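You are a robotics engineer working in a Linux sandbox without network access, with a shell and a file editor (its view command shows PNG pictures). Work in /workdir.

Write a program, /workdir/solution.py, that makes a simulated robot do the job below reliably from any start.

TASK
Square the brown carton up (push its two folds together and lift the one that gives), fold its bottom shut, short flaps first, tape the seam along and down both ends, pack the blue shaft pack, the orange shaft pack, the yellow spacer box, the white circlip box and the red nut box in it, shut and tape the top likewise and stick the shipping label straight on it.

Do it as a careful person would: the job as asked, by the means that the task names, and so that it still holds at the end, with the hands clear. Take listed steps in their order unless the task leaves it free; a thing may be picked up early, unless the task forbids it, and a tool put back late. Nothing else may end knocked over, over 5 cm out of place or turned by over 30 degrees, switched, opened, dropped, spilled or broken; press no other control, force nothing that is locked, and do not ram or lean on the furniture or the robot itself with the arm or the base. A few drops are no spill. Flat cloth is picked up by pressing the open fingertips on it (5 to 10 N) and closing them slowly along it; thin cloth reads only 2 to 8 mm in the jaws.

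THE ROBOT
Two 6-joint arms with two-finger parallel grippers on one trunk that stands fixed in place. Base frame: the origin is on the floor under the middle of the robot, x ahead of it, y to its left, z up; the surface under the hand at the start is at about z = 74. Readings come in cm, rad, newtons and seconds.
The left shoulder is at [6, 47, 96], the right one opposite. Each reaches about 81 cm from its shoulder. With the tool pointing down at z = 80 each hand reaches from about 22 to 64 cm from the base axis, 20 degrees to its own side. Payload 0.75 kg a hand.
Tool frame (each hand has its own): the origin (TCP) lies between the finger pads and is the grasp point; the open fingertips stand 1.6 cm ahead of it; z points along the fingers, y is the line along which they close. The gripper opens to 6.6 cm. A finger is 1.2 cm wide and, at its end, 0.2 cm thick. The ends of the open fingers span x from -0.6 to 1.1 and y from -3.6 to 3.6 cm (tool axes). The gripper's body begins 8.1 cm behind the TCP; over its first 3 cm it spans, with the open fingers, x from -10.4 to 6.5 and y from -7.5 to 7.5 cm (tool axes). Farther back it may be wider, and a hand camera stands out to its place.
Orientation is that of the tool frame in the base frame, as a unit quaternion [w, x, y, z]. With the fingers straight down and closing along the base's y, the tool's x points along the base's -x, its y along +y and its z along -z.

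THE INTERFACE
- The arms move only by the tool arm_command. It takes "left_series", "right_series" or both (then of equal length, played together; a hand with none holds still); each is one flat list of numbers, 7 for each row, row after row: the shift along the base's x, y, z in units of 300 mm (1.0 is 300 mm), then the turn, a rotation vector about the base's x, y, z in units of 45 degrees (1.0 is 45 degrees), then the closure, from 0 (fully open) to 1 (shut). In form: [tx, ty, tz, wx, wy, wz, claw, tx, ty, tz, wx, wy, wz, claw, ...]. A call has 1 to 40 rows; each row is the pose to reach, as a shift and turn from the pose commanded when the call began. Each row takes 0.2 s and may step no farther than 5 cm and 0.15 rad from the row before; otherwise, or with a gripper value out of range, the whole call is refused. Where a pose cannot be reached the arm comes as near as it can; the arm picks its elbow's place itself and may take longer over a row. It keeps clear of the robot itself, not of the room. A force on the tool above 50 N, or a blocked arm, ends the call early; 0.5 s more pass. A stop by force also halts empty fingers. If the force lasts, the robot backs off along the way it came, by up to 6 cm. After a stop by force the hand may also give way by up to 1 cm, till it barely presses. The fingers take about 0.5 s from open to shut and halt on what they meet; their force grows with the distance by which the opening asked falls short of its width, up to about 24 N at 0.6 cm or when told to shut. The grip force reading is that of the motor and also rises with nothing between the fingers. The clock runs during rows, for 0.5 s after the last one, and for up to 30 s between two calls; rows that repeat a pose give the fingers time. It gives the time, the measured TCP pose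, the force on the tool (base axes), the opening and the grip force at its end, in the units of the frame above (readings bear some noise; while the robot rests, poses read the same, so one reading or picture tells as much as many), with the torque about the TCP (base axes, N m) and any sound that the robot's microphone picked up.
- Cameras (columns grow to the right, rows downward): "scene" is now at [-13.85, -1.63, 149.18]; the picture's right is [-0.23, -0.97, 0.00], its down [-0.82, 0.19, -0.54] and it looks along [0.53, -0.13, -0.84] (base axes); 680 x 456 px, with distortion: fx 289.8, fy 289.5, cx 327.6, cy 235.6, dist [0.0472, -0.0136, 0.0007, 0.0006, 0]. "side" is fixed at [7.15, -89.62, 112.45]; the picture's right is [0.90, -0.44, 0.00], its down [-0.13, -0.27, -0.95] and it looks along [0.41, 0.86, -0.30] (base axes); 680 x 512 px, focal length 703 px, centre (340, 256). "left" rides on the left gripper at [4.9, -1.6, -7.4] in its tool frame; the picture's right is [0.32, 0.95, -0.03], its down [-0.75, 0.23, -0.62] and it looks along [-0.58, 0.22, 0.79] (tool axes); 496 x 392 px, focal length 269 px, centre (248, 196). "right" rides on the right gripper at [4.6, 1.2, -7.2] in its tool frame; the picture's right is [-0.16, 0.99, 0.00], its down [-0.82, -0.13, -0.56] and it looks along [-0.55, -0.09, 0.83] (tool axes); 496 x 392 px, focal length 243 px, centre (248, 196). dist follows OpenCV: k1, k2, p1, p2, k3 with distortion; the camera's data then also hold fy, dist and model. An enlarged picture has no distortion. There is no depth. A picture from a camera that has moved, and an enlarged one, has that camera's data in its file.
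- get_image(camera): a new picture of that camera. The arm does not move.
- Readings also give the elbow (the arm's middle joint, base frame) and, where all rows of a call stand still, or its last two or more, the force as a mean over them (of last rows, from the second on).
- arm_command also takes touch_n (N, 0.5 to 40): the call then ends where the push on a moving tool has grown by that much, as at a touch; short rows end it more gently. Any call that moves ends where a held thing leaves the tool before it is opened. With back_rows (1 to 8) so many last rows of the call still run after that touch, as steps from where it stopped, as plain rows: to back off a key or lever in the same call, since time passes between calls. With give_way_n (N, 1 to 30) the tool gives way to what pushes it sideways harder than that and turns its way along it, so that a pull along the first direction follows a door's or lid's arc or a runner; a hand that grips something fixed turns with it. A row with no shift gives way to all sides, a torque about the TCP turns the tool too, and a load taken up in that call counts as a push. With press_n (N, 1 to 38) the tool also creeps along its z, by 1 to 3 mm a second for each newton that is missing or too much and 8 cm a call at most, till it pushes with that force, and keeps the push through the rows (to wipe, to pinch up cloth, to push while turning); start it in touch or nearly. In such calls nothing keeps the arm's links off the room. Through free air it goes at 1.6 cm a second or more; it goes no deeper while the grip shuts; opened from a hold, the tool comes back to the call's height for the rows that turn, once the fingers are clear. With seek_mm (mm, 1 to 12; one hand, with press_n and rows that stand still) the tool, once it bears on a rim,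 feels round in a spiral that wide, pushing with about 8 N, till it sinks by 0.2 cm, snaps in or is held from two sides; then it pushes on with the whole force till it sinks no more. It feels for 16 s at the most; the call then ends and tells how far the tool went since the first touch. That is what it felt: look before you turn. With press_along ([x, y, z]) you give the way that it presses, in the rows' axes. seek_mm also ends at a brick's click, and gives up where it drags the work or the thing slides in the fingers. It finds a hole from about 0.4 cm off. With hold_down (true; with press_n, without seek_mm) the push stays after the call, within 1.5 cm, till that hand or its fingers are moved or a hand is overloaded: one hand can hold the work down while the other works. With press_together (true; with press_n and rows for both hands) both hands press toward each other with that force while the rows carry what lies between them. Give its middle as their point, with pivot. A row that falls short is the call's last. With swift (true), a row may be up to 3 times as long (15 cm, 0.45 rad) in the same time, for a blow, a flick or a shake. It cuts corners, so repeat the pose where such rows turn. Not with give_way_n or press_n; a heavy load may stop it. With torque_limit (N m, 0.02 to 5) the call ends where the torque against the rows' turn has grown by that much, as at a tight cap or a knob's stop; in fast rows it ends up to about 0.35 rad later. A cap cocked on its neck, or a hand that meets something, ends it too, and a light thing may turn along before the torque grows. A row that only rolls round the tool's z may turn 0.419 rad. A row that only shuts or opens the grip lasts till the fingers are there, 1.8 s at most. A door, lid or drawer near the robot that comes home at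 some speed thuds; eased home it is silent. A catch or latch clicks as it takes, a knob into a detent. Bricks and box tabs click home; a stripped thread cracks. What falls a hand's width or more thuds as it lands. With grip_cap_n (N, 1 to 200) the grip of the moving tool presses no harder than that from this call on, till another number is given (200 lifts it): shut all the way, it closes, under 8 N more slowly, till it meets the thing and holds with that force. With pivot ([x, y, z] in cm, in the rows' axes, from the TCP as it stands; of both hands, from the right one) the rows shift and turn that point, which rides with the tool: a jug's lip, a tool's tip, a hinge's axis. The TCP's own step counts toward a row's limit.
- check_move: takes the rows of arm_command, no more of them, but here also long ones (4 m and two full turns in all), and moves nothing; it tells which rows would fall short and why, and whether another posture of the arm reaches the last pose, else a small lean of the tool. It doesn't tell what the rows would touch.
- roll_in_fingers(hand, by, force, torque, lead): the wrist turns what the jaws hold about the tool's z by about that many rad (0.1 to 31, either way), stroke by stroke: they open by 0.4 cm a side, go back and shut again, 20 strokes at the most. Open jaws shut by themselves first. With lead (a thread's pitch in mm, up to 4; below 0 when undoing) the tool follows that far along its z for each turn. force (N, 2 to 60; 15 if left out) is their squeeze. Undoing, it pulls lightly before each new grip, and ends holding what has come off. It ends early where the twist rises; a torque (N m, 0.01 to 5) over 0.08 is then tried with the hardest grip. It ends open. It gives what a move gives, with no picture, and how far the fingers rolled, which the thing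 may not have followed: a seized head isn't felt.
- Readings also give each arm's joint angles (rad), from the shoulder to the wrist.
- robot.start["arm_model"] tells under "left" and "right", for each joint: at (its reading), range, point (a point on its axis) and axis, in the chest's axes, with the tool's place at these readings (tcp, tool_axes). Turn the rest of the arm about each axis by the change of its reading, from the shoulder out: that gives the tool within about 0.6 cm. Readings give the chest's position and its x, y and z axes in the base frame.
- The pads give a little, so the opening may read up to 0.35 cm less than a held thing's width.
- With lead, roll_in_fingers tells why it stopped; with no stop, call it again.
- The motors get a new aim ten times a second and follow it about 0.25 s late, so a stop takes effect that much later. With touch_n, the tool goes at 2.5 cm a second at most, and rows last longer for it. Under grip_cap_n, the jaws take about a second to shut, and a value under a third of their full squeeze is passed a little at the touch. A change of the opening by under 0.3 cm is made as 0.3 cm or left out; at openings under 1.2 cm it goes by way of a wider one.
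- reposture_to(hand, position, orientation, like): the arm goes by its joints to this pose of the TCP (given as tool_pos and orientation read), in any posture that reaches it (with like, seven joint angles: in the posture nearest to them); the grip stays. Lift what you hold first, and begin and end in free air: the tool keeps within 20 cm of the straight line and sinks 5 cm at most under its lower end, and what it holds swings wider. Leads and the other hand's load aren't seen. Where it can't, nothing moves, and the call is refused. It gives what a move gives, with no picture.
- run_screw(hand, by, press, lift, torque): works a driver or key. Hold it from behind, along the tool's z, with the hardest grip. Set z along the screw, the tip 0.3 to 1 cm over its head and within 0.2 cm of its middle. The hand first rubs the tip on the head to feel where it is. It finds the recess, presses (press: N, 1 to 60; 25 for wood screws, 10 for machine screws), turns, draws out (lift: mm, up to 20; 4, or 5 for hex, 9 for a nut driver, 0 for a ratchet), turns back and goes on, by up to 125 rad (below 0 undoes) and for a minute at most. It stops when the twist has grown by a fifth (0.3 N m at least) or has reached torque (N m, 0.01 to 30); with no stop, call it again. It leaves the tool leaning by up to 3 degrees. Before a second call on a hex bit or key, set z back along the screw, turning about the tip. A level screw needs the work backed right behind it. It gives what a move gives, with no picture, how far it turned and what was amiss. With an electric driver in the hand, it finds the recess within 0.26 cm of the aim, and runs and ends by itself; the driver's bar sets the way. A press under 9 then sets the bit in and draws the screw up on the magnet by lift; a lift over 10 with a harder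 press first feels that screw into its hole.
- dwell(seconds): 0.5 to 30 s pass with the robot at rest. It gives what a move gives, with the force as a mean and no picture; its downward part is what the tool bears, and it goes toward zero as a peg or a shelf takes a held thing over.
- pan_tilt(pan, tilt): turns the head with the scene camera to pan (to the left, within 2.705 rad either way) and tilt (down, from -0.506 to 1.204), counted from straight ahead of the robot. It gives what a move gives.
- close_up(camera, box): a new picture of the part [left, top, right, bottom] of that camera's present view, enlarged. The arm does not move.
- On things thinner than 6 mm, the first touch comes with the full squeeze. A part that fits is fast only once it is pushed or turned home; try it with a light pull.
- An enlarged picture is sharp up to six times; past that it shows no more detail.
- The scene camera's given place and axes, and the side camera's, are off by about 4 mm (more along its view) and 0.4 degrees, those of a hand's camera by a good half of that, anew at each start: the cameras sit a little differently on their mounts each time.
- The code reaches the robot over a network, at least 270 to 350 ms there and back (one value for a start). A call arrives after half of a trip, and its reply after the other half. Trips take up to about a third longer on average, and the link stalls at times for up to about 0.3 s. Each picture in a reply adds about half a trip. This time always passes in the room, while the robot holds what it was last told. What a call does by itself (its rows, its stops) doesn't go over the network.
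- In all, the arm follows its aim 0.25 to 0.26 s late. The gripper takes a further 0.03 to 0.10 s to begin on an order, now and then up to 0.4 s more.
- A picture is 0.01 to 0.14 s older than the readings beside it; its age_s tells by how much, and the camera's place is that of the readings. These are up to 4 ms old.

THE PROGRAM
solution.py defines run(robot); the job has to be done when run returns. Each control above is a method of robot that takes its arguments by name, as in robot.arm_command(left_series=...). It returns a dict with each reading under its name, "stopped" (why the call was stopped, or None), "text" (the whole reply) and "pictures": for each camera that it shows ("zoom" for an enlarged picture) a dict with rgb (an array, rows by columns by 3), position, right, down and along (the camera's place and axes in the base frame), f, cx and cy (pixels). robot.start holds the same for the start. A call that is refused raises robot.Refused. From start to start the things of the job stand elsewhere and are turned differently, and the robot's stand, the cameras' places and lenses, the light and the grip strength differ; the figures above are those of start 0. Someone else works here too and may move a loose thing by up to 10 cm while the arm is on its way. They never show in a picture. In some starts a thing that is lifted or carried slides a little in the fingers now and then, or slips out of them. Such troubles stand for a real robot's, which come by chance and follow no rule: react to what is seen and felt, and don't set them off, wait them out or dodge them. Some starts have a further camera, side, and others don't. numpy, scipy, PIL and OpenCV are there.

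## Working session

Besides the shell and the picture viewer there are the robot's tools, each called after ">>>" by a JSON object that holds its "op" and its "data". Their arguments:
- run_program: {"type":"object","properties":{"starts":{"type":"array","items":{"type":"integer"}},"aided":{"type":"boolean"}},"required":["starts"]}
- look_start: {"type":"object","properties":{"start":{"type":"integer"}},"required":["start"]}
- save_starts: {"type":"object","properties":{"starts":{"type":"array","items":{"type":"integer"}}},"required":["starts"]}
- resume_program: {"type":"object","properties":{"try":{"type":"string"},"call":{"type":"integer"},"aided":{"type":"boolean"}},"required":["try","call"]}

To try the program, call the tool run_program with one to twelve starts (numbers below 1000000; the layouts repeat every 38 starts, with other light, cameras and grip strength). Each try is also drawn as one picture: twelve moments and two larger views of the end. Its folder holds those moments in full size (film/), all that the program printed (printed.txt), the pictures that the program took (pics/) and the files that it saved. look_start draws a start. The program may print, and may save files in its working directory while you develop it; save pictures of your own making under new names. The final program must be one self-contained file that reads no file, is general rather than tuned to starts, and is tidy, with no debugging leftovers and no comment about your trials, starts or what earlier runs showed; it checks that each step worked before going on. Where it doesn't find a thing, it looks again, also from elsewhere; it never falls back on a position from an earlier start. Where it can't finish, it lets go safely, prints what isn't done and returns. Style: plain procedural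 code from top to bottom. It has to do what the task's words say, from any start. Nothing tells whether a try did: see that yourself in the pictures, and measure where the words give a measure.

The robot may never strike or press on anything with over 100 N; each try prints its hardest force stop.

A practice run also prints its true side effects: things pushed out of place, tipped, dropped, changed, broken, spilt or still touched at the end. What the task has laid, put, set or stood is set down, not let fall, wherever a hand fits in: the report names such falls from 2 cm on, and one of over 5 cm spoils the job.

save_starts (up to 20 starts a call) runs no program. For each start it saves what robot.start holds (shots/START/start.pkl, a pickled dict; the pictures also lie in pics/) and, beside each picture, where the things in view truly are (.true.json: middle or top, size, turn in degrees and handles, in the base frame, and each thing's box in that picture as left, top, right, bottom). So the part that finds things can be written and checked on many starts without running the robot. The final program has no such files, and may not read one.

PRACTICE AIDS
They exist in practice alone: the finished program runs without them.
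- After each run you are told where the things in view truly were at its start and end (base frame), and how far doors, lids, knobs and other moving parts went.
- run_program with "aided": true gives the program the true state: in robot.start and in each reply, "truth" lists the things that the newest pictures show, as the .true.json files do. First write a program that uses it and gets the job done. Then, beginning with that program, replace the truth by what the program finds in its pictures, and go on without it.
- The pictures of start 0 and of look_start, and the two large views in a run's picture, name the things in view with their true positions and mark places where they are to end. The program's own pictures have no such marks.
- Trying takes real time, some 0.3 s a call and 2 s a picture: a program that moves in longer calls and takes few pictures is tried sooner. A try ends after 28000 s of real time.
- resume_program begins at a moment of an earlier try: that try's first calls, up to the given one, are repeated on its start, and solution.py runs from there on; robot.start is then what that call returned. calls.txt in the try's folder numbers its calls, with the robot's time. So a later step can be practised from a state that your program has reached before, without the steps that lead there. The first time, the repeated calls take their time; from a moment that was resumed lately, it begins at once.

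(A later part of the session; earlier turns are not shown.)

```bash
cd /workdir; cat prog/f_square.py prog/g_carry.py prog/h_shut.py
```

```text
# ------------------------------------------------------------------ squaring the carton

END, FLANK = HALF_LENGTH + BOARD / 2, HALF_WIDTH + BOARD / 2   # from the carton's middle to its walls
CARTON_HALF = np.array([HALF_LENGTH + BOARD, HALF_WIDTH + BOARD, HINGE_HEIGHTS[0] + BOARD / 2])
AT_WORK = (CARTON, *HANDS)                                     # what hands that work on the carton may come near
PAST_UPRIGHT = 101.0                                           # from this corner angle on, a push from above leans the carton over
ROOMY_FOLD = np.array([41.0, 8.0, 0.0])                        # with its left fold here, the flat carton suits both arms


def fit_carton(blocks, guesses, spread):
    """Fits blocks(numbers) to a new picture of the carton, and searches for it if need be. The numbers begin with x, y and yaw."""
    def shape(numbers):
        return as_parts(blocks(numbers))

    def fitted(border, groups):
        view = look_closely(np.vstack([part for group in groups for part in shape(group[0])]), border)
        fit = max((best_fit(view, "brown", hidden_part(view), shape, group, spread, 0.35) for group in groups), key=lambda fit: fit[1] * fit[2])
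        dev_view("carton", view, parts=shape(fit[0]), guesses=guesses); note("carton fit", *fit); angles()  # dev
        return fit[0], fit[1] * (fit[2] > 0.3)

    numbers, agreement = fitted(5, [[guess] for guess in guesses])
    if agreement < 0.7:
        steps = (0, 3.5, -3.5, 7, -7, 10.5, -10.5)
        shifts = np.pad(list(itertools.product(steps, steps, (0, 15, -15))), ((0, 0), (0, len(spread) - 3)))
        numbers, agreement = fitted(5, [[fitted(15, [guess + shifts for guess in guesses])[0]], [numbers]])
    if agreement < 0.57:
        raise Trouble("the carton is not as expected")
    solids[CARTON] = blocks(numbers)
    return numbers


def lying_frame(x, y, yaw, corner_angle, tilt=0.0):
    """Middle and axes of the carton while it lies on a long wall with its left fold at x, y."""
    axes = turn(Z, yaw) @ turn(Y, -tilt) @ turn(X, 90)
    return [x, y, world["table"] + MAT + BOARD] + axes @ (HALF_LENGTH * X + HALF_WIDTH * heading(corner_angle)), axes


def see_lying(fold, u, likely_angles, tilts=(0,)):
    """Gives the lying carton's left fold, its u and the angle at that fold."""
    x, y, yaw, angle, _ = fit_carton(lambda n: carton_blocks(*lying_frame(*n), OPEN, OPEN, n[3]),
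                                     [np.array([*fold[:2], yaw_of(u), angle, tilt]) for tilt in tilts for angle in likely_angles],
                                     [2, 2, 8, 15, 0.3 + max(tilts)])
    things[CARTON], world["corner angle"] = (*lying_frame(x, y, yaw, angle), CARTON_HALF), angle
    return np.array([x, y, fold[2]]), heading(yaw), angle


def behind_left_fold(fold, u, up, slant, swivel):
    """The pose in which the left fingertips stand on the mat as a stop for the left fold."""
    toward = turn(Z, swivel) @ u
    return fold - 0.7 * u + (up - 0.5) * Z, tool(lean(toward, slant), x=-Z), 0


def leaving_left_fold(fold, u):
    return [behind_left_fold(fold - way * u, u, up, PAST_UPRIGHT - 44, 0) for way, up in ((2, 1.3), (3.5, 3), (6, 9))]


def right_fold(fold, u, angle):
    c, s = cos_sin(angle)
    return fold + 2 * (HALF_LENGTH + HALF_WIDTH * c) * u + 2 * HALF_WIDTH * s * Z


def against_right_fold(fold, u, angle, up, slant):
    """The pose in which both right fingertips push on the right fold."""
    rise = cos_sin(angle)[1]
    return right_fold(fold, u, angle) + (0.1 + 0.5 * rise) * u + (up - 0.5 * rise) * Z, tool(lean(-u, slant), x=u), 3.3


def astride_right_fold(fold, u, angle, up=0.0, swivel=50.0):
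    """The pose with one right fingertip on the upper wall and the other behind the right wall."""
    fingers = turn(Z, -swivel) @ turn(u, -18) @ tool(lean(-u, 33), x=u)
    behind = right_fold(fold, u, angle) + np.interp(angle, [78, 90, 135], [0.4, 0.7, 2.4]) * u + (up - 1.5) * Z
    return behind + FULL_OPENING / 2 * fingers[:, 1], fingers, FULL_OPENING


def raising_routes(fold, u, angle, slide, left_slant, swivel, right_slant):
    """{hand: poses} that open the carton to just past upright. Meanwhile it slides to the right, so that the left hand has room to lean back."""
    routes = {hand: [] for hand in HANDS}
    for t in np.linspace(0, 1, 14):
        rising, share = angle + t * (PAST_UPRIGHT - angle), min(1.5 * t, 1)
        place, up = fold + share * slide * u, np.interp(t, [0, 0.15, 1], [0, 0.7, 1.3])
        routes["left"].append(behind_left_fold(place - 0.4 * t * u, u, up, max(left_slant, rising - 44), (1 - share) * swivel))
        routes["right"].append(against_right_fold(place, u, rising, -0.15, right_slant) if rising < 54 else
                               astride_right_fold(place, u, rising, np.interp(rising, [80, 95], [0.7, 0]), np.interp(rising, [58, 78], [0, 50])))
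    return routes


def squaring_plan(fold, u, angle):
    """The least room that the hands will have, and (slide, left slant, left swivel, right slant)."""
    turns = sorted(itertools.product((20, 16, 25, 30, 36), (0, 20, -20, 40)), key=lambda pair: abs(pair[0] - 20) + abs(pair[1]) / 2)
    ignore = (*AT_WORK, "table")
    left_room, turned = most_room("left", [(max(slant, angle - 44), swivel) for slant, swivel in turns], lambda *turned: [
        behind_left_fold(fold + way * u, u, up, *turned) for way, up in ((-2, 6), (-1, 0), (1, 0))], ignore)
    right_room, (slant,) = most_room("right", [(33,), (29,), (38,), (25,)], lambda slant: [
        against_right_fold(fold + 1.5 * u, u, angle, up, slant) for up in (6, 0)], ignore)
    swept = np.array([fold + way * u + up * Z + side * np.cross(Z, u) for side in range(-13, 14, 2)
                      for way, up in [(-out, out) for out in range(12)] + [(way, 0) for way in range(16, 29, 2)]])
    rooms = {}
    for slide in range(0, 13, 2):
        routes, place = raising_routes(fold, u, angle, slide, *turned, slant), fold + slide * u
        routes["left"] += leaving_left_fold(place, u)
        routes["right"] += [astride_right_fold(place, u, *row) for row in ((135,), (84, 5))]
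        rooms[slide] = min(gap_to(swept + slide * u, all_but(CARTON)).min(), *(room_along(hand, routes[hand][3:], ignore) for hand in HANDS))
        if rooms[slide] > 1.5:
            break
    slide = max(rooms, key=rooms.get)
    note("roomiest", left_room, turned, right_room, slant, rooms[slide], slide)  # dev
    return min(left_room, right_room, rooms[slide]), (slide, *turned, slant)


def dragging_route(hand, places, slant, way, side, roll):
    """Poses that set a hand's pads on the flat carton, take it through the places (left fold, axes) and leave it."""
    fold, axes = places[0]
    away = unit((fold + axes @ [way, side, 0] - shoulder(hand)) * FLAT) @ axes
    fingers = tool(lean(away, slant), x=-away) @ turn(Z, roll)
    return [in_frame(place, [way, side, up], fingers, 4.0) for place, up in [(places[0], 7), *((place, 0.6) for place in places), (places[-1], 7)]]


def drag_to_roomier_place(fold, u, angle, room):
    """Slides the carton under the pads of both hands to where it is easier to open. Tells whether there was such a place."""
    rim = np.array([[way, side, 0] for way in np.linspace(0, 43, 23) for side in np.linspace(-13, 13, 14)])
    needed = min(gap_to(fold + rim @ turn(Z, yaw_of(u)).T, all_but(CARTON)).min() - 0.2, 1.0)
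    for share, shift in itertools.product((0.3, 0.5, 0.7, 1.0), (0 * X, -3 * X, 3 * X, -5 * Y, 5 * Y)):
        places = [(fold + t * (share * (ROOMY_FOLD - fold) * FLAT + shift), turn(Z, yaw_of(u) - t * share * (90 + yaw_of(u))))
                  for t in np.linspace(0, 1, 7)]
        if (min(gap_to(place + rim @ axes.T, all_but(CARTON)).min() for place, axes in places) >= needed
                and squaring_plan(places[-1][0], places[-1][1][:, 0], angle)[0] > max(room + 0.5, 0.3)):
            break
    else:
        return False
    spots = {"left": itertools.product((17, 22, 30), (3,), (-5, -10, 0, 5), (0, 40, -40)),
             "right": itertools.product((17,), (26, 21, 33), (0, 5, 9), (0, 40, -40))}
    routes = {hand: dragging_route(hand, places, *roomiest(hand, spots[hand], functools.partial(dragging_route, hand, places), (*AT_WORK, "table")))
              for hand in HANDS}
    for hand in HANDS:
        travel(hand, routes[hand])
    if length(see_lying(fold, u, [angle])[0] - fold) < 1:
        along(routes, 1, 2, step=0.8)
        exert(left=-6 * Z, right=-6 * Z)
        along(routes, 2, -1, step=1, swing=3)
        exert(left=0 * Z, right=0 * Z)
        along(routes, -1, None)
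        things[CARTON] = (*lying_frame(*places[-1][0][:2], yaw_of(places[-1][1][:, 0]), angle), CARTON_HALF)
    return True


def take_folds(fold, u, angle, plan, height, force):
    """Brings the hands to the folds. Of a flat carton, they push these together and lift the right one.

    Gives the corner angle that the carton has then, or None if it has been moved or did not give.
    It gives only if the right fingertips push close to the crease; height is how far above it they aim.
    """
    first = {hand: poses[0] for hand, poses in raising_routes(fold, u, angle, *plan).items()}

    def at(hand, back, up=0.0):
        return first[hand][0] - SIDE[hand] * back * u + (up + height * (hand == "right")) * Z, *first[hand][1:]

    def lifted(more):
        return {"left": [first["left"]], "right": [against_right_fold(fold, u, angle + more, height - 0.15, plan[-1])]}

    for hand, poses in raising_routes(fold, u, angle, *plan).items():
        travel(hand, [at(hand, 1.3, 6)] + poses)
    with_both(at, [(1.3, 2)])
    if length(see_lying(fold, u, [angle])[0] - fold) < 0.6:
        move(step=0.6, left=[at("left", back) for back in (0.5, 0, 0)], right=[at("right", back) for back in (1.4, 0.9, -0.1)])
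        if angle > 12:
            return angle
        note("touch", height, pose_now("left")[0][2] - fold[2], pose_now("right")[0][2] - fold[2] - 0.56)  # dev
        exert(left=force * u, right=-force * u)
        note("push", force, pose_now("left")[0][2] - fold[2], pose_now("right")[0][2] - fold[2] - 0.56, [(pose_now(hand)[0] - pose_sent(hand)[0]) @ u * SIDE[hand] for hand in HANDS])  # dev
        if sum((pose_now(hand)[0] - pose_sent(hand)[0]) @ u * SIDE[hand] for hand in HANDS) < 1.8:
            move(step=0.5, **lifted(14))
            if see_lying(fold, u, angle + np.array([14, 0, 7, 22]), (0, 5))[2] > angle + 7:
                move(step=1, push={"left": 4 * u, "right": -4 * u}, **lifted(22))
                return angle + 22
        move(step=0.5, push=dict.fromkeys(HANDS, 0 * u), **lifted(3))
    with_both(at, [(1.3, 1), (1.3, 6)])
    return None


def raise_fold(fold, u, angle, plan):
    """Opens the carton between the hands until the right hand alone can hold it. Gives its left fold, u and corner angle."""
    routes = raising_routes(fold, u, angle, *plan)
    along(routes, 1, 9, step=1, push={"left": u, "right": -u})
    along(routes, 9, None, step=0.6, push={"right": -8 * Z - 2 * u})
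    show("forked")  # dev
    place = fold + plan[0] * u
    held = see_lying(place, u, (PAST_UPRIGHT, 70, 40), (0, 3))[2] > 93
    if not held:
        move(step=1, push={"right": 0 * Z}, right=[shifted("right", 6 * Z + u)])
    move(step=1, push={"left": 0 * u}, left=leaving_left_fold(place, u))
    park("left")
    return see_lying(place, u, (PAST_UPRIGHT, 115, 70, 40))


def lean_over(fold, u, angle, seconds):
    """The right hand, astride the right fold, leans the carton to the left as far as it goes until the creases have set."""
    move(step=0.8, push={"right": -4 * Z}, right=[astride_right_fold(fold, u, leaning) for leaning in np.linspace(angle + 4, 135, 8)])
    ask("dwell", seconds=seconds)
    look("scene"); angles("over"); show("over", ["right"])  # dev
    move(step=0.8, push={"right": 0 * Z}, right=[astride_right_fold(fold, u, leaning) for leaning in np.linspace(130, 90, 9)])
    move(step=1, right=[astride_right_fold(fold, u, 84, up) for up in (1, 5)])


def square_up():
    """Opens the flat carton, and folds it on past upright until it stays square."""
    tries = list(zip((0, -0.15, 0.15, -0.3, 0.3) * 2, [15] * 5 + [22] * 5))
    for _ in range(len(tries)):
        (middle, axes, _), angle = things[CARTON], world["corner angle"]
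        fold = (middle - (HALF_LENGTH + HALF_WIDTH * cos_sin(angle)[0]) * axes[:, 0]) * FLAT + (world["table"] + MAT + BOARD) * Z
        fold, u, angle = see_lying(fold, axes[:, 0], (angle, 90, 2, 22, 45, 70, 110))
        if angle > 86:
            return
        room, plan = squaring_plan(fold, u, angle)
        if room > 0.1 or angle > 30 or not drag_to_roomier_place(fold, u, angle, room):
            if room < -1:
                raise Trouble("the hands have no room at the carton's folds")
            height, force = tries.pop(0)
            opened = take_folds(fold, u, angle, plan, height - 0.5 * (12 < angle < 54), force)
            if opened:
                fold, u, held = raise_fold(fold, u, opened, plan)
                if held > 90:
                    lean_over(fold, u, held, 4 if angle < 65 else min(3 * (90 - angle), 30))
        free_hands()
    raise Trouble("the carton does not stay square")
# ------------------------------------------------------------------ carrying the carton

def standing_frame(x, y, yaw):
    """Middle and axes of the standing carton: on its open flaps or, once it is turned over, on its bottom."""
    return np.array([x, y, world["table"] + MAT + (HINGE_HEIGHTS[0] + FLAP if world["lower flaps"] == OPEN else CARTON_HALF[2])]), turn(Z, yaw)


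def note_standing(place):
    things[CARTON] = (*standing_frame(*place), CARTON_HALF)
    solids[CARTON] = carton_blocks(*standing_frame(*place), world["upper flaps"], world["lower flaps"])


def see_standing(*likely_flaps, spread=12.0):
    """Looks at the standing carton; gives its middle, u and w, and notes the angles of its upper flaps."""
    middle, axes, _ = things[CARTON]
    numbers = fit_carton(lambda n: carton_blocks(*standing_frame(*n[:3]), np.minimum(n[4:], 92), world["lower flaps"], n[3]),
                         [np.array([*middle[:2], yaw_of(axes[:, 0]), 90, *flaps]) for flaps in likely_flaps or [world["upper flaps"]]],
                         [2, 2, 8, 3 if world["lower flaps"] == OPEN else 0.5] + [spread] * 4)
    things[CARTON] = middle, axes, _ = (*standing_frame(*numbers[:3]), CARTON_HALF)
    world["upper flaps"] = np.minimum(numbers[4:], 90)
    return middle, axes[:, 0], axes[:, 1]


def see_shut():
    return see_standing(SHUT, spread=0.01)


def held_shut():
    """Looks at the flaps, which no hand is on, and tells whether they stay shut."""
    see_standing(world["upper flaps"], SHUT, (46, 90, 46, 90), (30, 85, 30, 85), (0, 55, 0, 55), (33, 85, 0, 85), (0, 85, 33, 85))
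    return world["upper flaps"][2] > 72


def come_to_carton(plan):
    """Takes hands to the start of the routes that plan() gives as {hand: poses}; anew if the carton was moved meanwhile."""
    for _ in range(4):
        routes, (middle, axes, half) = plan(), things[CARTON]
        for hand in routes:
            travel(hand, routes[hand])
        if axes[2, 2] > 0.5:
            see_standing()
        else:
            see_lying(middle - HALF_LENGTH * axes[:, 0], axes[:, 0], [90])
        if length(corners_of(*things[CARTON]) - corners_of(middle, axes, half)).max() < 0.8:
            return routes
    raise Trouble("the carton does not keep still")


def along(routes, first, last, **how):
    """Moves the hands along a stretch of {hand: poses}."""
    move(**how, **{hand: poses[first:last] for hand, poses in routes.items()})


def on_short_flap(hand, middle, axes, pitch, splay, back=0.0, opening=0.0):
    """The pose in which a hand pinches the upper short flap on its side, clear of the far flap."""
    flap = turn(Y, -SIDE[hand] * splay)
    fingers = flap @ turn(X, -pitch) @ tool(-Z, x=-Y)
    tip = [-SIDE[hand] * END, np.interp(pitch, [0, 25, 37, 49], [0, 3, 1.8, 0]), HINGE_HEIGHTS[1]] + 4.9 * flap[:, 2]
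    return middle + axes @ (tip + back * fingers[:, 2] / fingers[2, 2]), axes @ fingers, opening


def carrying_route(hand, goal, lift, pitch, splay):
    """Poses that come at a short flap, lift the carton, stand it at the goal and leave it."""
    middle, axes, _ = things[CARTON]
    start, tilt = np.array([*middle[:2], yaw_of(axes[:, 0])]), 90 * (axes[2, 2] < 0.5)
    frames = [(middle + lift * Z, axes)]
    for t in np.linspace(0.1, 1, 10):
        place, level = standing_frame(*(start + t * (goal - start)))
        c, s = cos_sin(tilt * (1 - t))
        frames.append((place + (lift + CARTON_HALF[1] * s + (HINGE_HEIGHTS[0] + FLAP) * (c - 1)) * Z, level @ turn(X, tilt * (1 - t))))
    return ([on_short_flap(hand, middle, axes, pitch, splay, back, 5.8) for back in (4.6, 0)]
            + [on_short_flap(hand, *frame, pitch, splay) for frame in frames + [standing_frame(*goal)]]
            + [on_short_flap(hand, *standing_frame(*goal), angle, splay, back, 4.5) for angle, back in ((pitch, 0), (min(pitch, -10), 5.5))])


def carry_by_flaps(goal, lift=1.5, bearing=0.0):
    """Takes the lying or standing carton by its short flaps and stands it at the goal (x, y, yaw)."""
    best_pitch = 25 if things[CARTON][1][2, 2] < 0.5 else -5
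    grips = sorted(itertools.product(range(-29, 50, 6), (10, 16, 4)), key=lambda grip: abs(grip[0] - best_pitch) + 3 * abs(grip[1] - 10))

    def route_of(hand):
        return carrying_route(hand, goal, lift, *roomiest(hand, grips, lambda *grip: carrying_route(hand, goal, lift, *grip), AT_WORK))

    routes = come_to_carton(lambda: {hand: route_of(hand) for hand in HANDS})
    along(routes, 1, 2)
    set_jaws(0, HANDS)
    show("pinch")  # dev
    if min(reading(hand, "width") for hand in HANDS) < 0.12:
        along({hand: poses[1::-1] for hand, poses in routes.items()}, 0, None)
        raise Trouble("a flap is not in the jaws")
    along(routes, 2, 3, step=0.4, push=dict.fromkeys(HANDS, bearing * Z))
    along(routes, 3, -3, step=1.5, swing=5)
    show("carried"); look("scene"); angles()  # dev
    along(routes, -3, -2, step=0.4, push=dict.fromkeys(HANDS, 0 * Z))
    along(routes, -2, -1, hold=2)
    along(routes, -1, None)
    note_standing(goal)
    see_standing()
# ------------------------------------------------------------------ folding the flaps

def on_carton(tip, fingers, opening, hand="right"):
    """A pose that is given in the carton's own frame; for the left hand, turned by half a turn about the carton's middle."""
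    middle, axes, _ = things[CARTON]
    axes = axes @ turn(Z, 180 * (hand == "left"))
    return middle + axes @ tip, axes @ fingers, opening


def with_both(pose, rows, **how):
    """Moves both hands through pose(hand, *row) for each of the rows."""
    move(**how, **{hand: [pose(hand, *row) for row in rows] for hand in HANDS})


def behind_short_flap(hand, angle, back=0.0):
    """A pose with both fingertips on the outside of a short flap."""
    return on_carton([END + back, 0, HINGE_HEIGHTS[1]] + turn(Y, -angle) @ [0.7, 0, 5], tool(lean(-X, 50), x=-Z), 5.6, hand)


def astride_long_flap(hand, roll, opening, up, back=0.0, aside=3.2):
    """A pose with one finger outside a long flap and the other, whose place is given, over the short flap beside it."""
    fingers = turn(Y, 62) @ turn(Z, -roll) @ tool(-Z, x=X)
    return on_carton([END - 4.3 + back, -aside, HINGE_HEIGHTS[1] + up] + opening / 2 * fingers[:, 1], fingers, opening, hand)


def astride_seam(up, opening, across=0.0, slant=45.0):
    """The left hand's pose with a fingertip over each long flap."""
    return on_carton([-11, across, CARTON_HALF[2] + 0.3 + up], tool(lean(X, slant), x=-X), opening)


def crease_short_flaps():
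    """Folds both short flaps in at once, so that the pushes balance. They spring back half way."""
    routes = come_to_carton(lambda: {hand: [behind_short_flap(hand, -20, back) for back in (3, 1)]
                                     + [behind_short_flap(hand, angle) for angle in (0, 22, 45, 70, 90, 110)] for hand in HANDS})
    near, _, far, _ = world["upper flaps"]
    along(routes, 1, None, step=0.8)
    look("scene"); angles("shorts")  # dev
    with_both(behind_short_flap, [(80,), (45,), (45, 7)], step=1.2)
    world["upper flaps"] = (min(near, 3), 55, min(far, 3), 55)


def drawing_over_route(hand):
    """Poses that take a hand astride its long flap: from above or, if that leans inward already, from the end."""
    angle = world["upper flaps"][2 * (hand == "left")]
    if angle > 15:
        rows = [(80, 6.6, up, back, 5.2) for up, back in ((1.4, 8), (1.2, 4), (1.2, 0))] + [(80, 6.6, 0.3, 0, aside) for aside in np.linspace(5.2, 3.2, 5)]
    else:
        rows = [(20, 6.6, up, back, 4.6 - 0.11 * np.clip(angle, -25, 3)) for up, back in ((4.3, 7.5), (4.3, 2), (3.2, 0))]
        rows += [(roll, 6.6, up) for roll, up in ((20, -0.8), (35, -0.3), (48, 0), (62, 0.2), (80, 0.3))]
    return [astride_long_flap(hand, *row) for row in rows]


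def draw_long_flaps_over():
    """Each hand holds a short flap down with one finger, and draws a long flap over it with the other."""
    routes = come_to_carton(lambda: {hand: drawing_over_route(hand) for hand in HANDS})
    along(routes, 1, 4, step=1.2)
    exert(left=-15 * Z, right=-15 * Z)
    along(routes, 4, None, step=1, push={hand: things[CARTON][1] @ [0, -6.5 * SIDE[hand], -15] for hand in HANDS})
    show("rolled"); look("scene"); angles()  # dev
    with_both(astride_long_flap, [(80, 4.6, 0.3), (80, 2.2, 0.3)], step=0.3, hold=3)
    show("closed")  # dev
    see_standing((65, 90, 65, 90))


def press_long_flaps_down():
    """The left hand takes both long flaps over from above, and presses them shut once the right hand is out."""
    move(step=0.5, hold=1, push={"left": 0 * Z}, left=[astride_long_flap("left", 80, 6.6, 0.4)])
    move(step=1.2, left=[astride_long_flap("left", 80, 6.6, up, back) for up, back in ((0.8, 0), (0.9, 4), (1.2, 8))])
    see_standing((68, 90, 40, 88), (65, 90, 30, 86))
    route = [astride_seam(up, 6.6, across) for up, across in ((10, 3.5), (6, 3), (5.2, 0), (2.6, 0))]
    travel("left", route)
    move(step=0.8, left=route[1:])
    look("scene"); angles("astride"); show("astride", ["left"])  # dev
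    move(step=0.4, hold=1, push={"right": 0 * Z}, right=[astride_long_flap("right", 80, 4.5, 0.3)])
    move(step=1, right=[astride_long_flap("right", 80, 4.5, up, back) for up, back in ((0.5, 0), (0.7, 4), (1.1, 8))])
    look("scene"); angles("out")  # dev
    move(step=0.6, left=[astride_seam(1, 6.6), astride_seam(0, 5)])


def fold_shut():
    """Folds the short flaps in and the long ones over them. The left hand stays and holds these down."""
    if world["upper flaps"][2] > 72:
        along(come_to_carton(lambda: {"left": [astride_seam(up, 5) for up in (5, 0)]}), 1, None, step=0.8)
    else:
        if max(world["upper flaps"][::2]) <= 15:
            crease_short_flaps()
        draw_long_flaps_over()
        ckpt()  # dev
        press_long_flaps_down()
    exert(left=-12 * Z)
    show("held", ["left"])  # dev
    if pose_now("left")[0][2] > pose_sent("left")[0][2] + 1.2:
        raise Trouble("the flaps do not go down")
    park("right")
    see_shut()
```

```bash
cd /workdir; cat prog/i_take.py prog/j_tape.py prog/k_flip.py prog/n_run.py prog/dev.py exp/go.py
```

```text
# ------------------------------------------------------------------ taking things and setting them down

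GUN_GRIP, GUN_ROLLER, GUN_HANDLE = np.array([-3.3, -1.7, -1.4]), np.array([14.5, -5.15, 0.0]), 2.4
WEIGHTS = {**dict.fromkeys(PACKS, 5.5), **dict.fromkeys(BOXES, 1.5), GUN: 3.5, LABEL: 0.0}
SQUEEZES = {**dict.fromkeys(PACKS, 20), **dict.fromkeys(BOXES, 12), GUN: 200}


def check_unmoved(hand, name):
    """Looks at a thing from the hand that is about to take it."""
    if not (confirmed(name, look(hand)) or confirmed(name, look_closely(corners_of(*things[name]), 5))):
        raise Trouble(f"the {name} was moved")


def gripped(hand, name):
    width = GUN_HANDLE if name == GUN else 2 * things[name][2][1]
    return -1.0 < reading(hand, "width") - width < 1.4


def balls_of(blocks):
    """Rows of x, y, z and radius of balls that fill the blocks."""
    return np.array([[*(middle + way * axes[:, 0]), length(half[1:])] for middle, axes, half in blocks
                     for way in np.linspace(-1, 1, int(half[0] / half[1]) + 1) * (half[0] - half[1])])


def note_grip(hand, name, frame):
    """Notes that a hand holds a thing whose middle and axes are now as the frame gives them."""
    (tip, fingers), (middle, axes) = pose_now(hand), frame[:2]
    balls = balls_of(gun_blocks(middle, axes) if name == GUN else [(middle, axes, things[name][2])])
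    balls[:, :3] = (balls[:, :3] - tip) @ fingers
    arms[hand].update({"holds": name, "grip": ((tip - middle) @ axes, axes.T @ fingers), "load": balls, "weight": WEIGHTS[name],
                       "weight point": (middle - tip) @ fingers, "working point": (middle + axes @ GUN_ROLLER * (name == GUN) - tip) @ fingers})
    solids.pop(name, None)


def close_on(hand, name):
    """Shuts the jaws on a thing, which squares itself up between them."""
    if pose_now(hand)[0][2] > pose_sent(hand)[0][2] + 0.8:
        raise Trouble(f"the fingers do not get round the {name}")
    set_jaws(0, [hand], SQUEEZES[name])
    show("grip " + name, [hand])  # dev
    if not gripped(hand, name):
        raise Trouble(f"the {name} is not in the jaws")
    (tip, fingers), (middle, axes, half) = pose_now(hand), things[name]
    squared = matrix_of(np.cross(axes[:, 1], fingers[:, 1]) * np.sign(axes[:, 1] @ fingers[:, 1])) @ axes
    offset = (tip - middle) @ axes * [1, 0, 1] + GUN_GRIP * Y * (name == GUN)
    note_grip(hand, name, (tip - squared @ offset, squared))
    things[name] = middle + (tip - squared @ offset - middle) * FLAT, turn(Z, yaw_of(squared[:, 0])), half


def take(hand, name, route):
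    """Takes a thing and lifts it. route() gives the poses that lead to the grip, from where the thing was last seen."""
    travel(hand, route())
    check_unmoved(hand, name)
    move(**{hand: route()[1:2]})
    move(step=0.7, hold=1, **{hand: route()[2:]})
    close_on(hand, name)
    move(step=0.5, hold=2, **{hand: [shifted(hand, 2 * Z)]})
    show("trial", [hand]); note("strength", strength_to_spare(hand, *pose_now(hand), WEIGHTS[name]), arms[hand]["strength"])  # dev
    if pose_now(hand)[0][2] < pose_sent(hand)[0][2] - 1.2:
        arms[hand]["strength"] -= 6 + min(strength_to_spare(hand, *pose_now(hand), WEIGHTS[name]), 6)
        move(step=0.5, **{hand: [shifted(hand, -2 * Z)]})
        raise Trouble(f"the {name} is too heavy at this reach")
    move(step=0.8, **{hand: [shifted(hand, (8 if name == GUN else 3) * Z)]})
    show("lifted", [hand])  # dev
    if not gripped(hand, name):
        raise Trouble(f"the {name} has slipped out")


def holding_at(hand, frame):
    """The pose that brings what a hand holds to this middle and these axes."""
    return in_frame(frame, *arms[hand]["grip"], arms[hand]["opening"])


def carried_frame(hand):
    (tip, fingers), (offset, grip) = pose_now(hand), arms[hand]["grip"]
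    return tip - fingers @ grip.T @ offset, fingers @ grip.T


def see_in_hand(hand):
    """Corrects the noted grip by a picture, since a thing may slide or swing between the pads."""
    name, (middle, axes), grip = arms[hand]["holds"], carried_frame(hand), arms[hand]["grip"][0]
    if not gripped(hand, name):
        raise Trouble(f"the {name} has slipped out")

    def block(numbers):
        turned = axes @ matrix_of(np.radians(numbers[3:]))
        return middle + axes @ (grip + numbers[:3]) - turned @ grip, turned, things[name][2]

    def shape(numbers):
        return looks_of(name, block(numbers))[0]

    guesses = [np.array([0, 0, 0, 0, swing, 0]) for swing in (0, 6, -6, 12, -12, 18, -18, 25, -25, 33, -33)]
    view = look_closely(np.vstack(shape(guesses[0])), 5)
    hidden = hidden_part(view, as_parts(solids[CARTON]) if middle[2] < things[CARTON][0][2] + 5 else ())
    numbers, agreement, seen = best_fit(view, name.split()[0], hidden, shape, guesses, [0.5, 0.1, 0.4, 2, 8, 4 if name == GUN else 0.5])
    dev_view("held", view, parts=shape(numbers)); note("in hand", name, numbers, agreement, seen, dev_off(name, block(numbers)))  # dev
    if agreement > 0.65 and seen > 0.25:
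        note_grip(hand, name, block(numbers))


def put_down(hand, frame):
    """Sets what a hand holds on the table, with this middle and these axes."""
    name, (middle, axes) = arms[hand]["holds"], frame[:2]
    route = [holding_at(hand, (middle + up * Z, axes)) for up in (10 if name == GUN else 5, 3, 0)]
    travel(hand, route)
    move(step=1, **{hand: route[1:2]})
    move(step=0.5, hold=1, **{hand: route[2:]})
    release(hand, FULL_OPENING)
    note_place(name, (middle, axes, things[name][2]))
    withdraw(hand, 7)


def release(hand, opening):
    let_go_of_load(hand)
    move(hold=1, **{hand: [pose_sent(hand)]})
    set_jaws(opening, [hand])
# ------------------------------------------------------------------ taping

# The roller's way over the carton, as rows of u, height and the gun's slant.
UP_RIGHT_END = [(17.5, 0.8, -55), (14.7, 0.5, -55), (14.7, 3, -57), (14.7, 5.4, -58)]
OVER_EDGE = [(16, 6.5, -55), (15, 7.8, -40), (12.2, 7.5, -15)]
TO_MIDDLE = [(12.2, 7.5, -15), (12, 6.15, -15), (0, 6.15, -15)]
FROM_MIDDLE = [(0.5, 7.2, -10), (0.5, 6.15, -10), (-8, 6.15, 0), (-13.3, 6.15, 15)]
ROUND_EDGE = [(-14.5, 7, 30), (-16, 6.3, 45), (-15.8, 4.6, 56)]
DOWN_LEFT_END = [(-15.8, 4.6, 56), (-14.7, 4.4, 57), (-14.7, 2.2, 60), (-14.7, 0, 63)]
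CUT_OFF = [(-15.4, 0, 35), (-20, 1, 35), (-19, 12, 20)]
TAB_HEIGHTS = (3.8, 1.4)   # where the tape has to show on the ends


def gun_on_carton(along_seam, height, slant):
    """The gun's middle and axes with its roller in the plane of the seam."""
    middle, axes, _ = things[CARTON]
    gun_axes = axes @ turn(Y, 90 - slant) @ turn(X, 90)
    return middle + axes @ [along_seam, 0, height] - gun_axes @ GUN_ROLLER, gun_axes


def taping_route(rows):
    """The right hand's poses for rows of the roller's way; with less slant where the arm would not reach."""
    def route(way, height, slant):
        return [holding_at("right", gun_on_carton(way, height, slant))]

    return [route(*most_room("right", [(way, height, share * slant) for share in np.linspace(1, 0.6, 11)], route, (*solids, *HANDS, "table"), 0.7)[1])[0]
            for way, height, slant in rows]


def route_to_gun(slant, swivel):
    return [in_frame(things[GUN], GUN_GRIP + up * Z, turn(Z, swivel) @ tool(lean(X, slant), x=X), 5.5) for up in (10, 3, 0)]


def gun_grip_choice():
    return most_room("right", itertools.product((38, 33, 27, 21, 15), (0, 8, -8)), route_to_gun, (GUN, "table", "left"))


def beside_seam(up):
    """The pose in which one pad of the left hand holds the carton down at its far edge, out of the gun's way."""
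    fingers = tool(lean(heading(-35), 58), x=-Z) @ turn(Z, -40)
    return on_carton([-4, 6.8, CARTON_HALF[2] + 0.3 + up] + FULL_OPENING / 2 * fingers[:, 1], fingers, FULL_OPENING)


def roll_on(rows, push):
    """Rolls through the rows, and presses from the second on.

    Where the arm goes farther than the carton lets the roller, the gun has tilted in the jaws; the arm then follows up.
    """
    move(step=0.8, swing=4, right=taping_route(rows[:1]))
    for row in rows[1:-1]:
        for _ in range(3):
            move(step=0.6, swing=4, hold=2, push={"left": -22 * Z - 0.7 * push * FLAT, "right": push},
                 left=[pose_sent("left")], right=taping_route([row]))
            middle, axes = carried_frame("right")
            roller, give = middle + axes @ GUN_ROLLER, push + 10 * (push @ axes[:, 1]) * axes[:, 1]
            beyond = (roller - on_carton([row[0], 0, row[1]], axes, 0)[0]) @ unit(push)
            back = -beyond * give / (give @ unit(push))
            axes = matrix_of(np.cross(axes[:, 0], back) / (GUN_ROLLER - GUN_GRIP)[0]) @ axes
            note_grip("right", GUN, (roller + back - axes @ GUN_ROLLER, axes))
            dev_gun("on %.2f" % beyond)  # dev
            if beyond < 0.35:
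                break
    move(step=0.6, swing=4, right=taping_route(rows[-2:]))
    dev_gun("rolled")  # dev


def lift_roller(rows):
    """Eases the roller off the carton and looks how the gun sits in the jaws by now."""
    move(step=0.7, swing=5, push={"left": -22 * Z, "right": 0 * Z}, left=[pose_sent("left")], right=taping_route(rows))
    see_in_hand("right")
    dev_gun("seen")  # dev


def run_tape(force):
    """Rolls the tape up the right end, along the seam and down the left end, and cuts it."""
    move(swing=4, left=[astride_seam(-0.1, 5, 0, 17)])
    exert(left=-22 * Z)
    travel("right", taping_route([(19, 9, -22)] + UP_RIGHT_END + TO_MIDDLE + ROUND_EDGE))
    see_in_hand("right")
    link["sounds"] = ""  # dev
    lift_roller(UP_RIGHT_END[:1])
    roll_on(UP_RIGHT_END, -force * see_shut()[1])
    lift_roller(OVER_EDGE)
    roll_on(TO_MIDDLE, -force * Z)
    exert(left=0 * Z)
    move(left=[astride_seam(4, 5, 0, 35)])
    travel("left", [beside_seam(up) for up in (4, 0)])
    move(step=1, left=[beside_seam(0)])
    exert(left=-22 * Z)
    lift_roller(FROM_MIDDLE[:1])
    _, u, _ = see_shut()
    roll_on(FROM_MIDDLE, -force * Z)
    lift_roller(ROUND_EDGE)
    roll_on(DOWN_LEFT_END, force * u)
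    move(step=0.6, swing=3, right=taping_route(CUT_OFF[:1]))
    lift_roller(CUT_OFF[1:2])
    move(right=taping_route(CUT_OFF[2:]))
    exert(left=0 * Z)
    move(left=[beside_seam(4)])
    park("left")


def tape_shows(view, spots):
    """For each spot (u, height) in the plane of the seam, whether it is more strongly coloured than the board beside it."""
    middle, axes, _ = things[CARTON]
    logs = colour_logs(view, 2.0)
    points = np.array([[[way, side, height] for side in (-1.2, 1.2, -4.2, 4.2)] for way, height in spots])
    pixels = project(view, middle + points @ axes.T)[0].astype(np.float32)
    strengths = cv2.remap(logs[..., 0] - logs[..., 2], pixels, None, cv2.INTER_LINEAR, borderMode=cv2.BORDER_REPLICATE)
    dev_view("tape", view, pixels=pixels); note("tape", strengths[:, :2].mean(1) / strengths[:, 2:].max(1))  # dev
    return strengths[:, :2].mean(1) > 1.35 * strengths[:, 2:].max(1)


def tape_on_top_and_left_end():
    spots = [(way, CARTON_HALF[2]) for way in range(12, -13, -3)] + [(-CARTON_HALF[0], height) for height in TAB_HEIGHTS]
    return tape_shows(look_closely(corners_of(*things[CARTON]), 3), spots)


def tape_on_right_end():
    """The scene camera cannot see this end; the right hand's can."""
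    def route(back, up, slant):
        return [on_carton([END + back, 0, up], tool(lean(-X, slant), x=-Z), FULL_OPENING)]

    travel("right", route(*roomiest("right", itertools.product((6, 9), (7, 10), (25, 15, 35)), route)))
    view = look("right")
    park("right")
    return tape_shows(view, [(CARTON_HALF[0], height) for height in TAB_HEIGHTS])


def seal():
    """Shuts the carton and tapes it; again as long as the tape shows a gap."""
    forces = [7, 8.5]
    while not (held_shut() and tape_on_top_and_left_end().all() and tape_on_right_end().all()):
        if not forces:
            raise Trouble("the tape does not lie all along the seam and down both ends")
        if length(corners_of(*things[CARTON]) - corners_of(*standing_frame(*world["taping place"]), CARTON_HALF)).max() > 2.5:
            carry_by_ends(world["taping place"])
        fold_shut()
        find(GUN)
        take("right", GUN, functools.partial(route_to_gun, *gun_grip_choice()[1]))
        as_taken = arms["right"]["grip"]
        run_tape(forces.pop(0))
        arms["right"]["grip"] = as_taken
        put_down("right", things[GUN])
        park("right")
# ------------------------------------------------------------------ turning the carton over

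def on_end_wall(hand, frame, height, twist, tilt, out=0.0, up=0.0):
    """The pose in which both pads of a hand bear on the end wall on its side."""
    half_turn = turn(Z, 180 * (hand == "left"))
    tip = [CARTON_HALF[0] + 0.6 * abs(cos_sin(tilt)[1]) + out, 0, height]
    return in_frame((frame[0] + up * Z, frame[1] @ half_turn), tip, turn(X, twist) @ tool(lean(-X, 90 - tilt), x=Z), FULL_OPENING)


def squeezing_route(hand, goal, way, twist, tilt):
    """Poses that come at an end wall, carry the carton to the goal and leave it. With a way of 1 or -1 they roll it over."""
    middle, axes, _ = things[CARTON]
    start, height = np.array([*middle[:2], yaw_of(axes[:, 0])]), -1.5 if way else 2.5
    poses = [on_end_wall(hand, (middle, axes), height, twist, tilt, out, up) for out, up in ((2.5, 6), (2, 0), (0, 0))]
    for t, lift in [(t, 2.5 if way else 0.8) for t in np.linspace(0, 1, 19)] + [(1, 0)]:
        (place, level), (c, s) = standing_frame(*(start + t * (goal - start))), cos_sin(180 * t * abs(way))
        rolled = level @ turn(X, 180 * t * way)
        above_mat = (place[2] - world["table"] - MAT + height) * c if c > 0 else (height - CARTON_HALF[2]) * c
        frame = place * FLAT + (world["table"] + MAT + min(above_mat + lift + 20 * s, 21)) * Z - height * rolled[:, 2], rolled
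        poses.append(on_end_wall(hand, frame, height, twist, tilt * c))
    return poses + [on_end_wall(hand, frame, height, twist, tilt * c, out, up) for out, up in ((2.5, 0.3), (3, 7))]


def carry_by_ends(goal, way=0):
    """Takes the standing carton between both hands and stands it at the goal; with a way of 1 or -1, the other way up."""
    grips = sorted(itertools.product(range(-180, 180, 10), (17, -17)), key=lambda grip: -grip[1] * cos_sin(grip[0])[0])

    def route_of(hand):
        return squeezing_route(hand, goal, way, *roomiest(hand, grips, lambda *grip: squeezing_route(hand, goal, way, *grip), AT_WORK))

    def squeeze(yaw):
        return {hand: 18 * SIDE[hand] * heading(yaw) for hand in HANDS}

    routes = come_to_carton(lambda: {hand: route_of(hand) for hand in HANDS})
    along(routes, 1, 2)
    along(routes, 2, 3, step=0.5)
    exert(**squeeze(yaw_of(things[CARTON][1][:, 0])))
    show("squeeze")  # dev
    along(routes, 3, 4, step=0.6)
    along(routes, 4, -3, step=1.5, swing=5, push=squeeze(goal[2]))
    show("carried"); look("scene"); angles()  # dev
    along(routes, -3, -2, step=0.4, hold=1)
    exert(left=0 * Z, right=0 * Z)
    along(routes, -2, None, step=1.2)
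    if way:
        world.update({"lower flaps": SHUT, "upper flaps": OPEN})
    note_standing(goal)
    see_standing()
# ------------------------------------------------------------------ the job

def back_away(hand):
    """Draws a hand back from what it is near."""
    for _ in range(4):
        if clearance(hand, arms[hand]["joints"][None], arms[hand]["opening"])[0] < 2.5:
            withdraw(hand, 5)


def free_hand(hand):
    """Puts back what a hand still holds, lets go of the rest and parks the arm."""
    name = arms[hand]["holds"]
    if name and gripped(hand, name) and carried_frame(hand)[0][2] > things[name][0][2] + 1:
        back_away(hand)
        put_down(hand, things[name])
    else:
        release(hand, min(float(reading(hand, "width")) + 2.5, FULL_OPENING))
        if name:
            note_place(name, things[name])
    back_away(hand)
    park(hand)


def free_hands():
    """Brings both hands clear after a step has gone wrong."""
    for action in [lambda: exert(left=0 * Z, right=0 * Z)] + [functools.partial(free_hand, hand) for hand in HANDS[::-1] * 2]:
        try:
            action()
        except Trouble as trouble:
            note("RECOVERY", str(trouble))  # dev
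            print(f"While clearing the hands: {trouble}.")


def run(robot):
    wake_up(robot)
    steps = [("finding the things", survey),
             ("making room", make_room),
             ("squaring the carton up", square_up),
             ("standing it on its top", lambda: carry_by_flaps(world["packing place"])),
             ("bringing it to the taping place", lambda: carry_by_flaps(world["taping place"])),
             ("shutting and taping its bottom", seal),
             ("bringing it to the packing place", lambda: carry_by_ends(world["packing place"])),
             ("turning it over", lambda: carry_by_ends(world["packing place"], 1)),
             ("spreading its flaps", splay_flaps),
             *[(f"packing the {name}", functools.partial(pack, name)) for name in PACKS + BOXES],
             ("bringing it back to the taping place", lambda: carry_by_flaps(world["taping place"], 0.5, 7)),
             ("shutting and taping its top", seal),
             ("sticking the label on", stick_label)]
    failures = 0
    steps = dev_steps(steps)  # dev
    while steps and failures < 5:
        try:
            steps[0][1]()
            steps, failures = steps[1:], 0
            DEV["left"] = len(steps); ckpt(steps[0][0] if steps else "DONE")  # dev
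        except Trouble as trouble:
            dev_trouble(trouble)  # dev
            print(f"Trouble in {steps[0][0]}: {trouble}.")
            failures += 1
            free_hands()
    if steps:
        print("Not done: " + ", ".join(title for title, _ in steps) + ".")


# ---- dev only
import pickle, base64, json, builtins, time, traceback, zlib
np.set_printoptions(precision=2, suppress=True, linewidth=220)
DEV = {'n': 0, 'truth': {}, 'clock': 0}
_log = open('log.txt', 'w'); _jl = open('joints.txt', 'w')
def _f(a):
    if isinstance(a, (float, np.floating)): return f'{a:.2f}'
    if isinstance(a, dict): return '{' + ' '.join(f'{k}:{_f(v)}' for k, v in a.items()) + '}'
    if isinstance(a, (list, tuple)): return '(' + ' '.join(_f(v) for v in a) + ')'
    return str(a)
def note(*a): builtins.print(DEV['n'], *map(_f, a), file=_log, flush=True)
def dev_reply(control, r):
    DEV['n'] += 1; DEV['clock'] = r.get('clock', DEV['clock'])
    link['sounds'] = link.get('sounds', '') + ' '.join(re.findall(r'heard.*', r['text']))
    for t in r.get('truth') or []: DEV['truth'][t['name']] = dict(t, n=DEV['n'])
    if control not in ('get_image', 'close_up', 'pan_tilt'):
        extra = [l[:170] for l in r['text'].split('\n') if l and not l.startswith(('clock', 'left_', 'right_', 'chest', 'head', 'left joints', 'right joints', 'stops so far'))]
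        if extra: note('!', extra)
def dev_moved(hand, row, stop, options):
    builtins.print(json.dumps([DEV['n'], hand, list(row), list(joints_now(hand)), list(reading(hand, 'wrist_force')), bool(stop), bool(arms[hand]['exact']), bool(arms[hand]['holds'])]), file=_jl, flush=True)
    if np.abs(joints_now(hand) - row[6:12]).max() > 0.3 and not stop: note('OFF POSTURE', hand, joints_now(hand), row[6:12])
def dev_unreachable(hand, cut):
    o = postures_for(hand, cut[0], cut[1]); m = joint_margin(o); k = m.max(1).argmin()
    note('UNREACHABLE', hand, 'now', arms[hand]['joints'], 'worst', k, len(o), cut[0][k], o[k, 0], o[k, 1], 'first', o[0, 0], 'last', o[-1, 0])
def dev_state(): return dict(arms=arms, world=world, solids=solids, things=things, DEV=DEV, link={k: v for k, v in link.items() if k != 'robot'})
def ckpt(name=''):
    pickle.dump(dev_state(), open(f"state_{DEV['n']}.pkl", 'wb')); note('CKPT', name, 't', DEV['clock'], 'cpu', time.process_time())
def dev_resume(robot):
    s = pickle.loads(zlib.decompress(base64.b64decode(STATE)))
    for k, v in s.items(): globals()[k].update(v)
    link['robot'] = robot
    for h in HANDS:
        if 'weight' not in arms[h]: let_go_of_load(h)
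        arms[h]['strength'] = 126.0 if arms[h].get('strength', 117) == 117 else arms[h]['strength']
    world.setdefault('packed', {}); world.setdefault('corner angle', 2.0)
    if 'mat' not in world: note_table(np.array([42.1, -8.5, world['table']]), turn(Z, -94.6))
    globals()['wake_up'] = lambda robot: None
    if not things:
        old = dict(solids); solids.clear()
        for n, b in old.items():
            if n != 'feeder': note_place(n, b)
def dev_view(tag, view, **more):
    v = dict(view); v['rgb'] = cv2.imencode('.png', view['rgb'])[1]
    pickle.dump(dict(tag=tag, view={k: x for k, x in v.items() if k == 'rgb' or np.size(x) < 50}, **dev_state(), **more), open(f"view_{DEV['n']:04d}_{tag}.pkl", 'wb'))
def show(tag='', hands=HANDS):
    for h in hands:
        p, R = pose_now(h); pc, Rc, _ = pose_sent(h)
        note(tag, h[0], 'p', p, 'dp', p - pc, 'dR', np.degrees(vector_of(R @ Rc.T)).round(1), 'F', reading(h, 'wrist_force'), 'w', reading(h, 'width'))
def angles(tag=''):
    T = DEV['truth']; c = T.get('brown carton')
    if c: note(tag, 'carton', c['centre'], c['yaw'], c['tilt'], '' if c['n'] == DEV['n'] else '(old)', {k[13:].replace(' flap', '').replace('bottom', 'B').replace('top', 'T').replace(' ', ''): str(t['now']) for k, t in sorted(T.items()) if 'now' in t and t['n'] == DEV['n'] and min(abs(t['now']), abs(t['now'] - 90)) > 1.5})
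def dev_main(robot, job):
    try:
        if STATE: dev_resume(robot)
        for t in robot.start.get('truth') or []: DEV['truth'][t['name']] = dict(t, n=DEV['n'])
        job(robot)
    except Exception as e:
        note('CRASH', type(e).__name__, str(e)[:250], [f'{f.name}:{f.lineno}' for f in traceback.extract_tb(e.__traceback__)][1:])
        if 'Rb' in str(type(robot)): raise
    ckpt('end')
def dev_spotted(name, view, fit):
    t = DEV['truth'].get(name.replace('white ship', 'ship')); m, ax, half = things[name]; e = ''
    if t and t['n'] == DEV['n']:
        c = np.array(t['centre']) + (8 * heading(t['yaw']) + 0.3 * Z if name == CARTON else 0); d = m - c
        e = ('err', d - DEV.get('gauge', 0), round((yaw_of(ax[:, 0]) - t['yaw'] + 45) % 90 - 45, 1))
        if name == CARTON and world['table felt'] and 'gauge' not in DEV: DEV['gauge'] = d
    if world['table felt']: note('spotted', name, view['camera'], fit[0], fit[1], m, round(yaw_of(ax[:, 0]), 1), *e)
def dev_gun(tag):
    look_closely(corners_of(*things[CARTON]), 25); g = DEV['truth'].get(GUN); snd = (link['sounds'].count('rip'), 'snap' * link['sounds'].count('snap'))
    M, B, _ = things[CARTON]; p, R = pose_now('right'); pc, Rc, _ = pose_sent('right'); w = arms['right']['working point']; c = DEV['truth'][CARTON]
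    c = np.array(c['centre']) + DEV['gauge'] + 8.2 * heading(c['yaw'] + 90); r = ''
    if g and g['n'] == DEV['n']:
        C = np.array(g['centre']); d = unit(np.array(g['handles'][0]) - C); m, ax = carried_frame('right')
        z = unit(ax[:, 2] - d * (ax[:, 2] @ d)); a = -turn(z, -10.4) @ d; r = (C + 14.5 * a - 5.15 * np.cross(z, a) + DEV['gauge'] - M) @ B
    note(tag, 'true', r, 'model', (p + R @ w - M) @ B, 'sent', (pc + Rc @ w - M) @ B, 'w', reading('right', 'width'), 'carton', (c - M) @ B, *snd)
def dev_off(name, block):
    t = DEV['truth'].get(name.replace('white ship', 'ship'))
    return ('off', (block[0] - t['centre'] - DEV['gauge']) @ block[1]) if t and t['n'] == DEV['n'] else ''
def dev_inside(hand):
    dev_view('inside', look(hand)); M, B, _ = things[CARTON]
    note('inside', [(n.split()[0], (t['centre'] + DEV['gauge'] - M) @ B, t['yaw'], t.get('tilt')) for n in PACKS + BOXES + ('shipping label',) for t in [DEV['truth'].get(n)] if t and t['n'] == DEV['n'] and length(t['centre'] - M) < 16])
def dev_steps(steps): return steps[len(steps) - DEV.get('left', len(steps)):]
def dev_trouble(e):
    note('TROUBLE', str(e)[:250], [f'{f.name}:{f.lineno}' for f in traceback.extract_tb(e.__traceback__)][1:]); ckpt('trouble')
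    DEV['troubles'] = DEV.get('troubles', 0) + 1
    if 'Rb' in str(type(link['robot'])) or DEV['troubles'] > DEV.get('allow', 7): raise e
    dev_view('trouble', look_closely(np.array([45, 0, 78]), 32))
def dev_label(tag):
    p = pose_now('left')[0] if tag != 'stuck' else things[CARTON][0]
    dev_view('label', look_closely(p, 14)); t = DEV['truth'].get('shipping label'); M, B, _ = things[CARTON]
    if t and t['n'] == DEV['n']: note('label', tag, (t['centre'] + DEV['gauge'] - M) @ B, t['yaw'], t['tilt'], t['foot_top_z'] - M[2], 'carton', yaw_of(B[:, 0]))
def job(robot):
    DEV['allow']=DEV.get('troubles',0)+3
    whole(robot)
```

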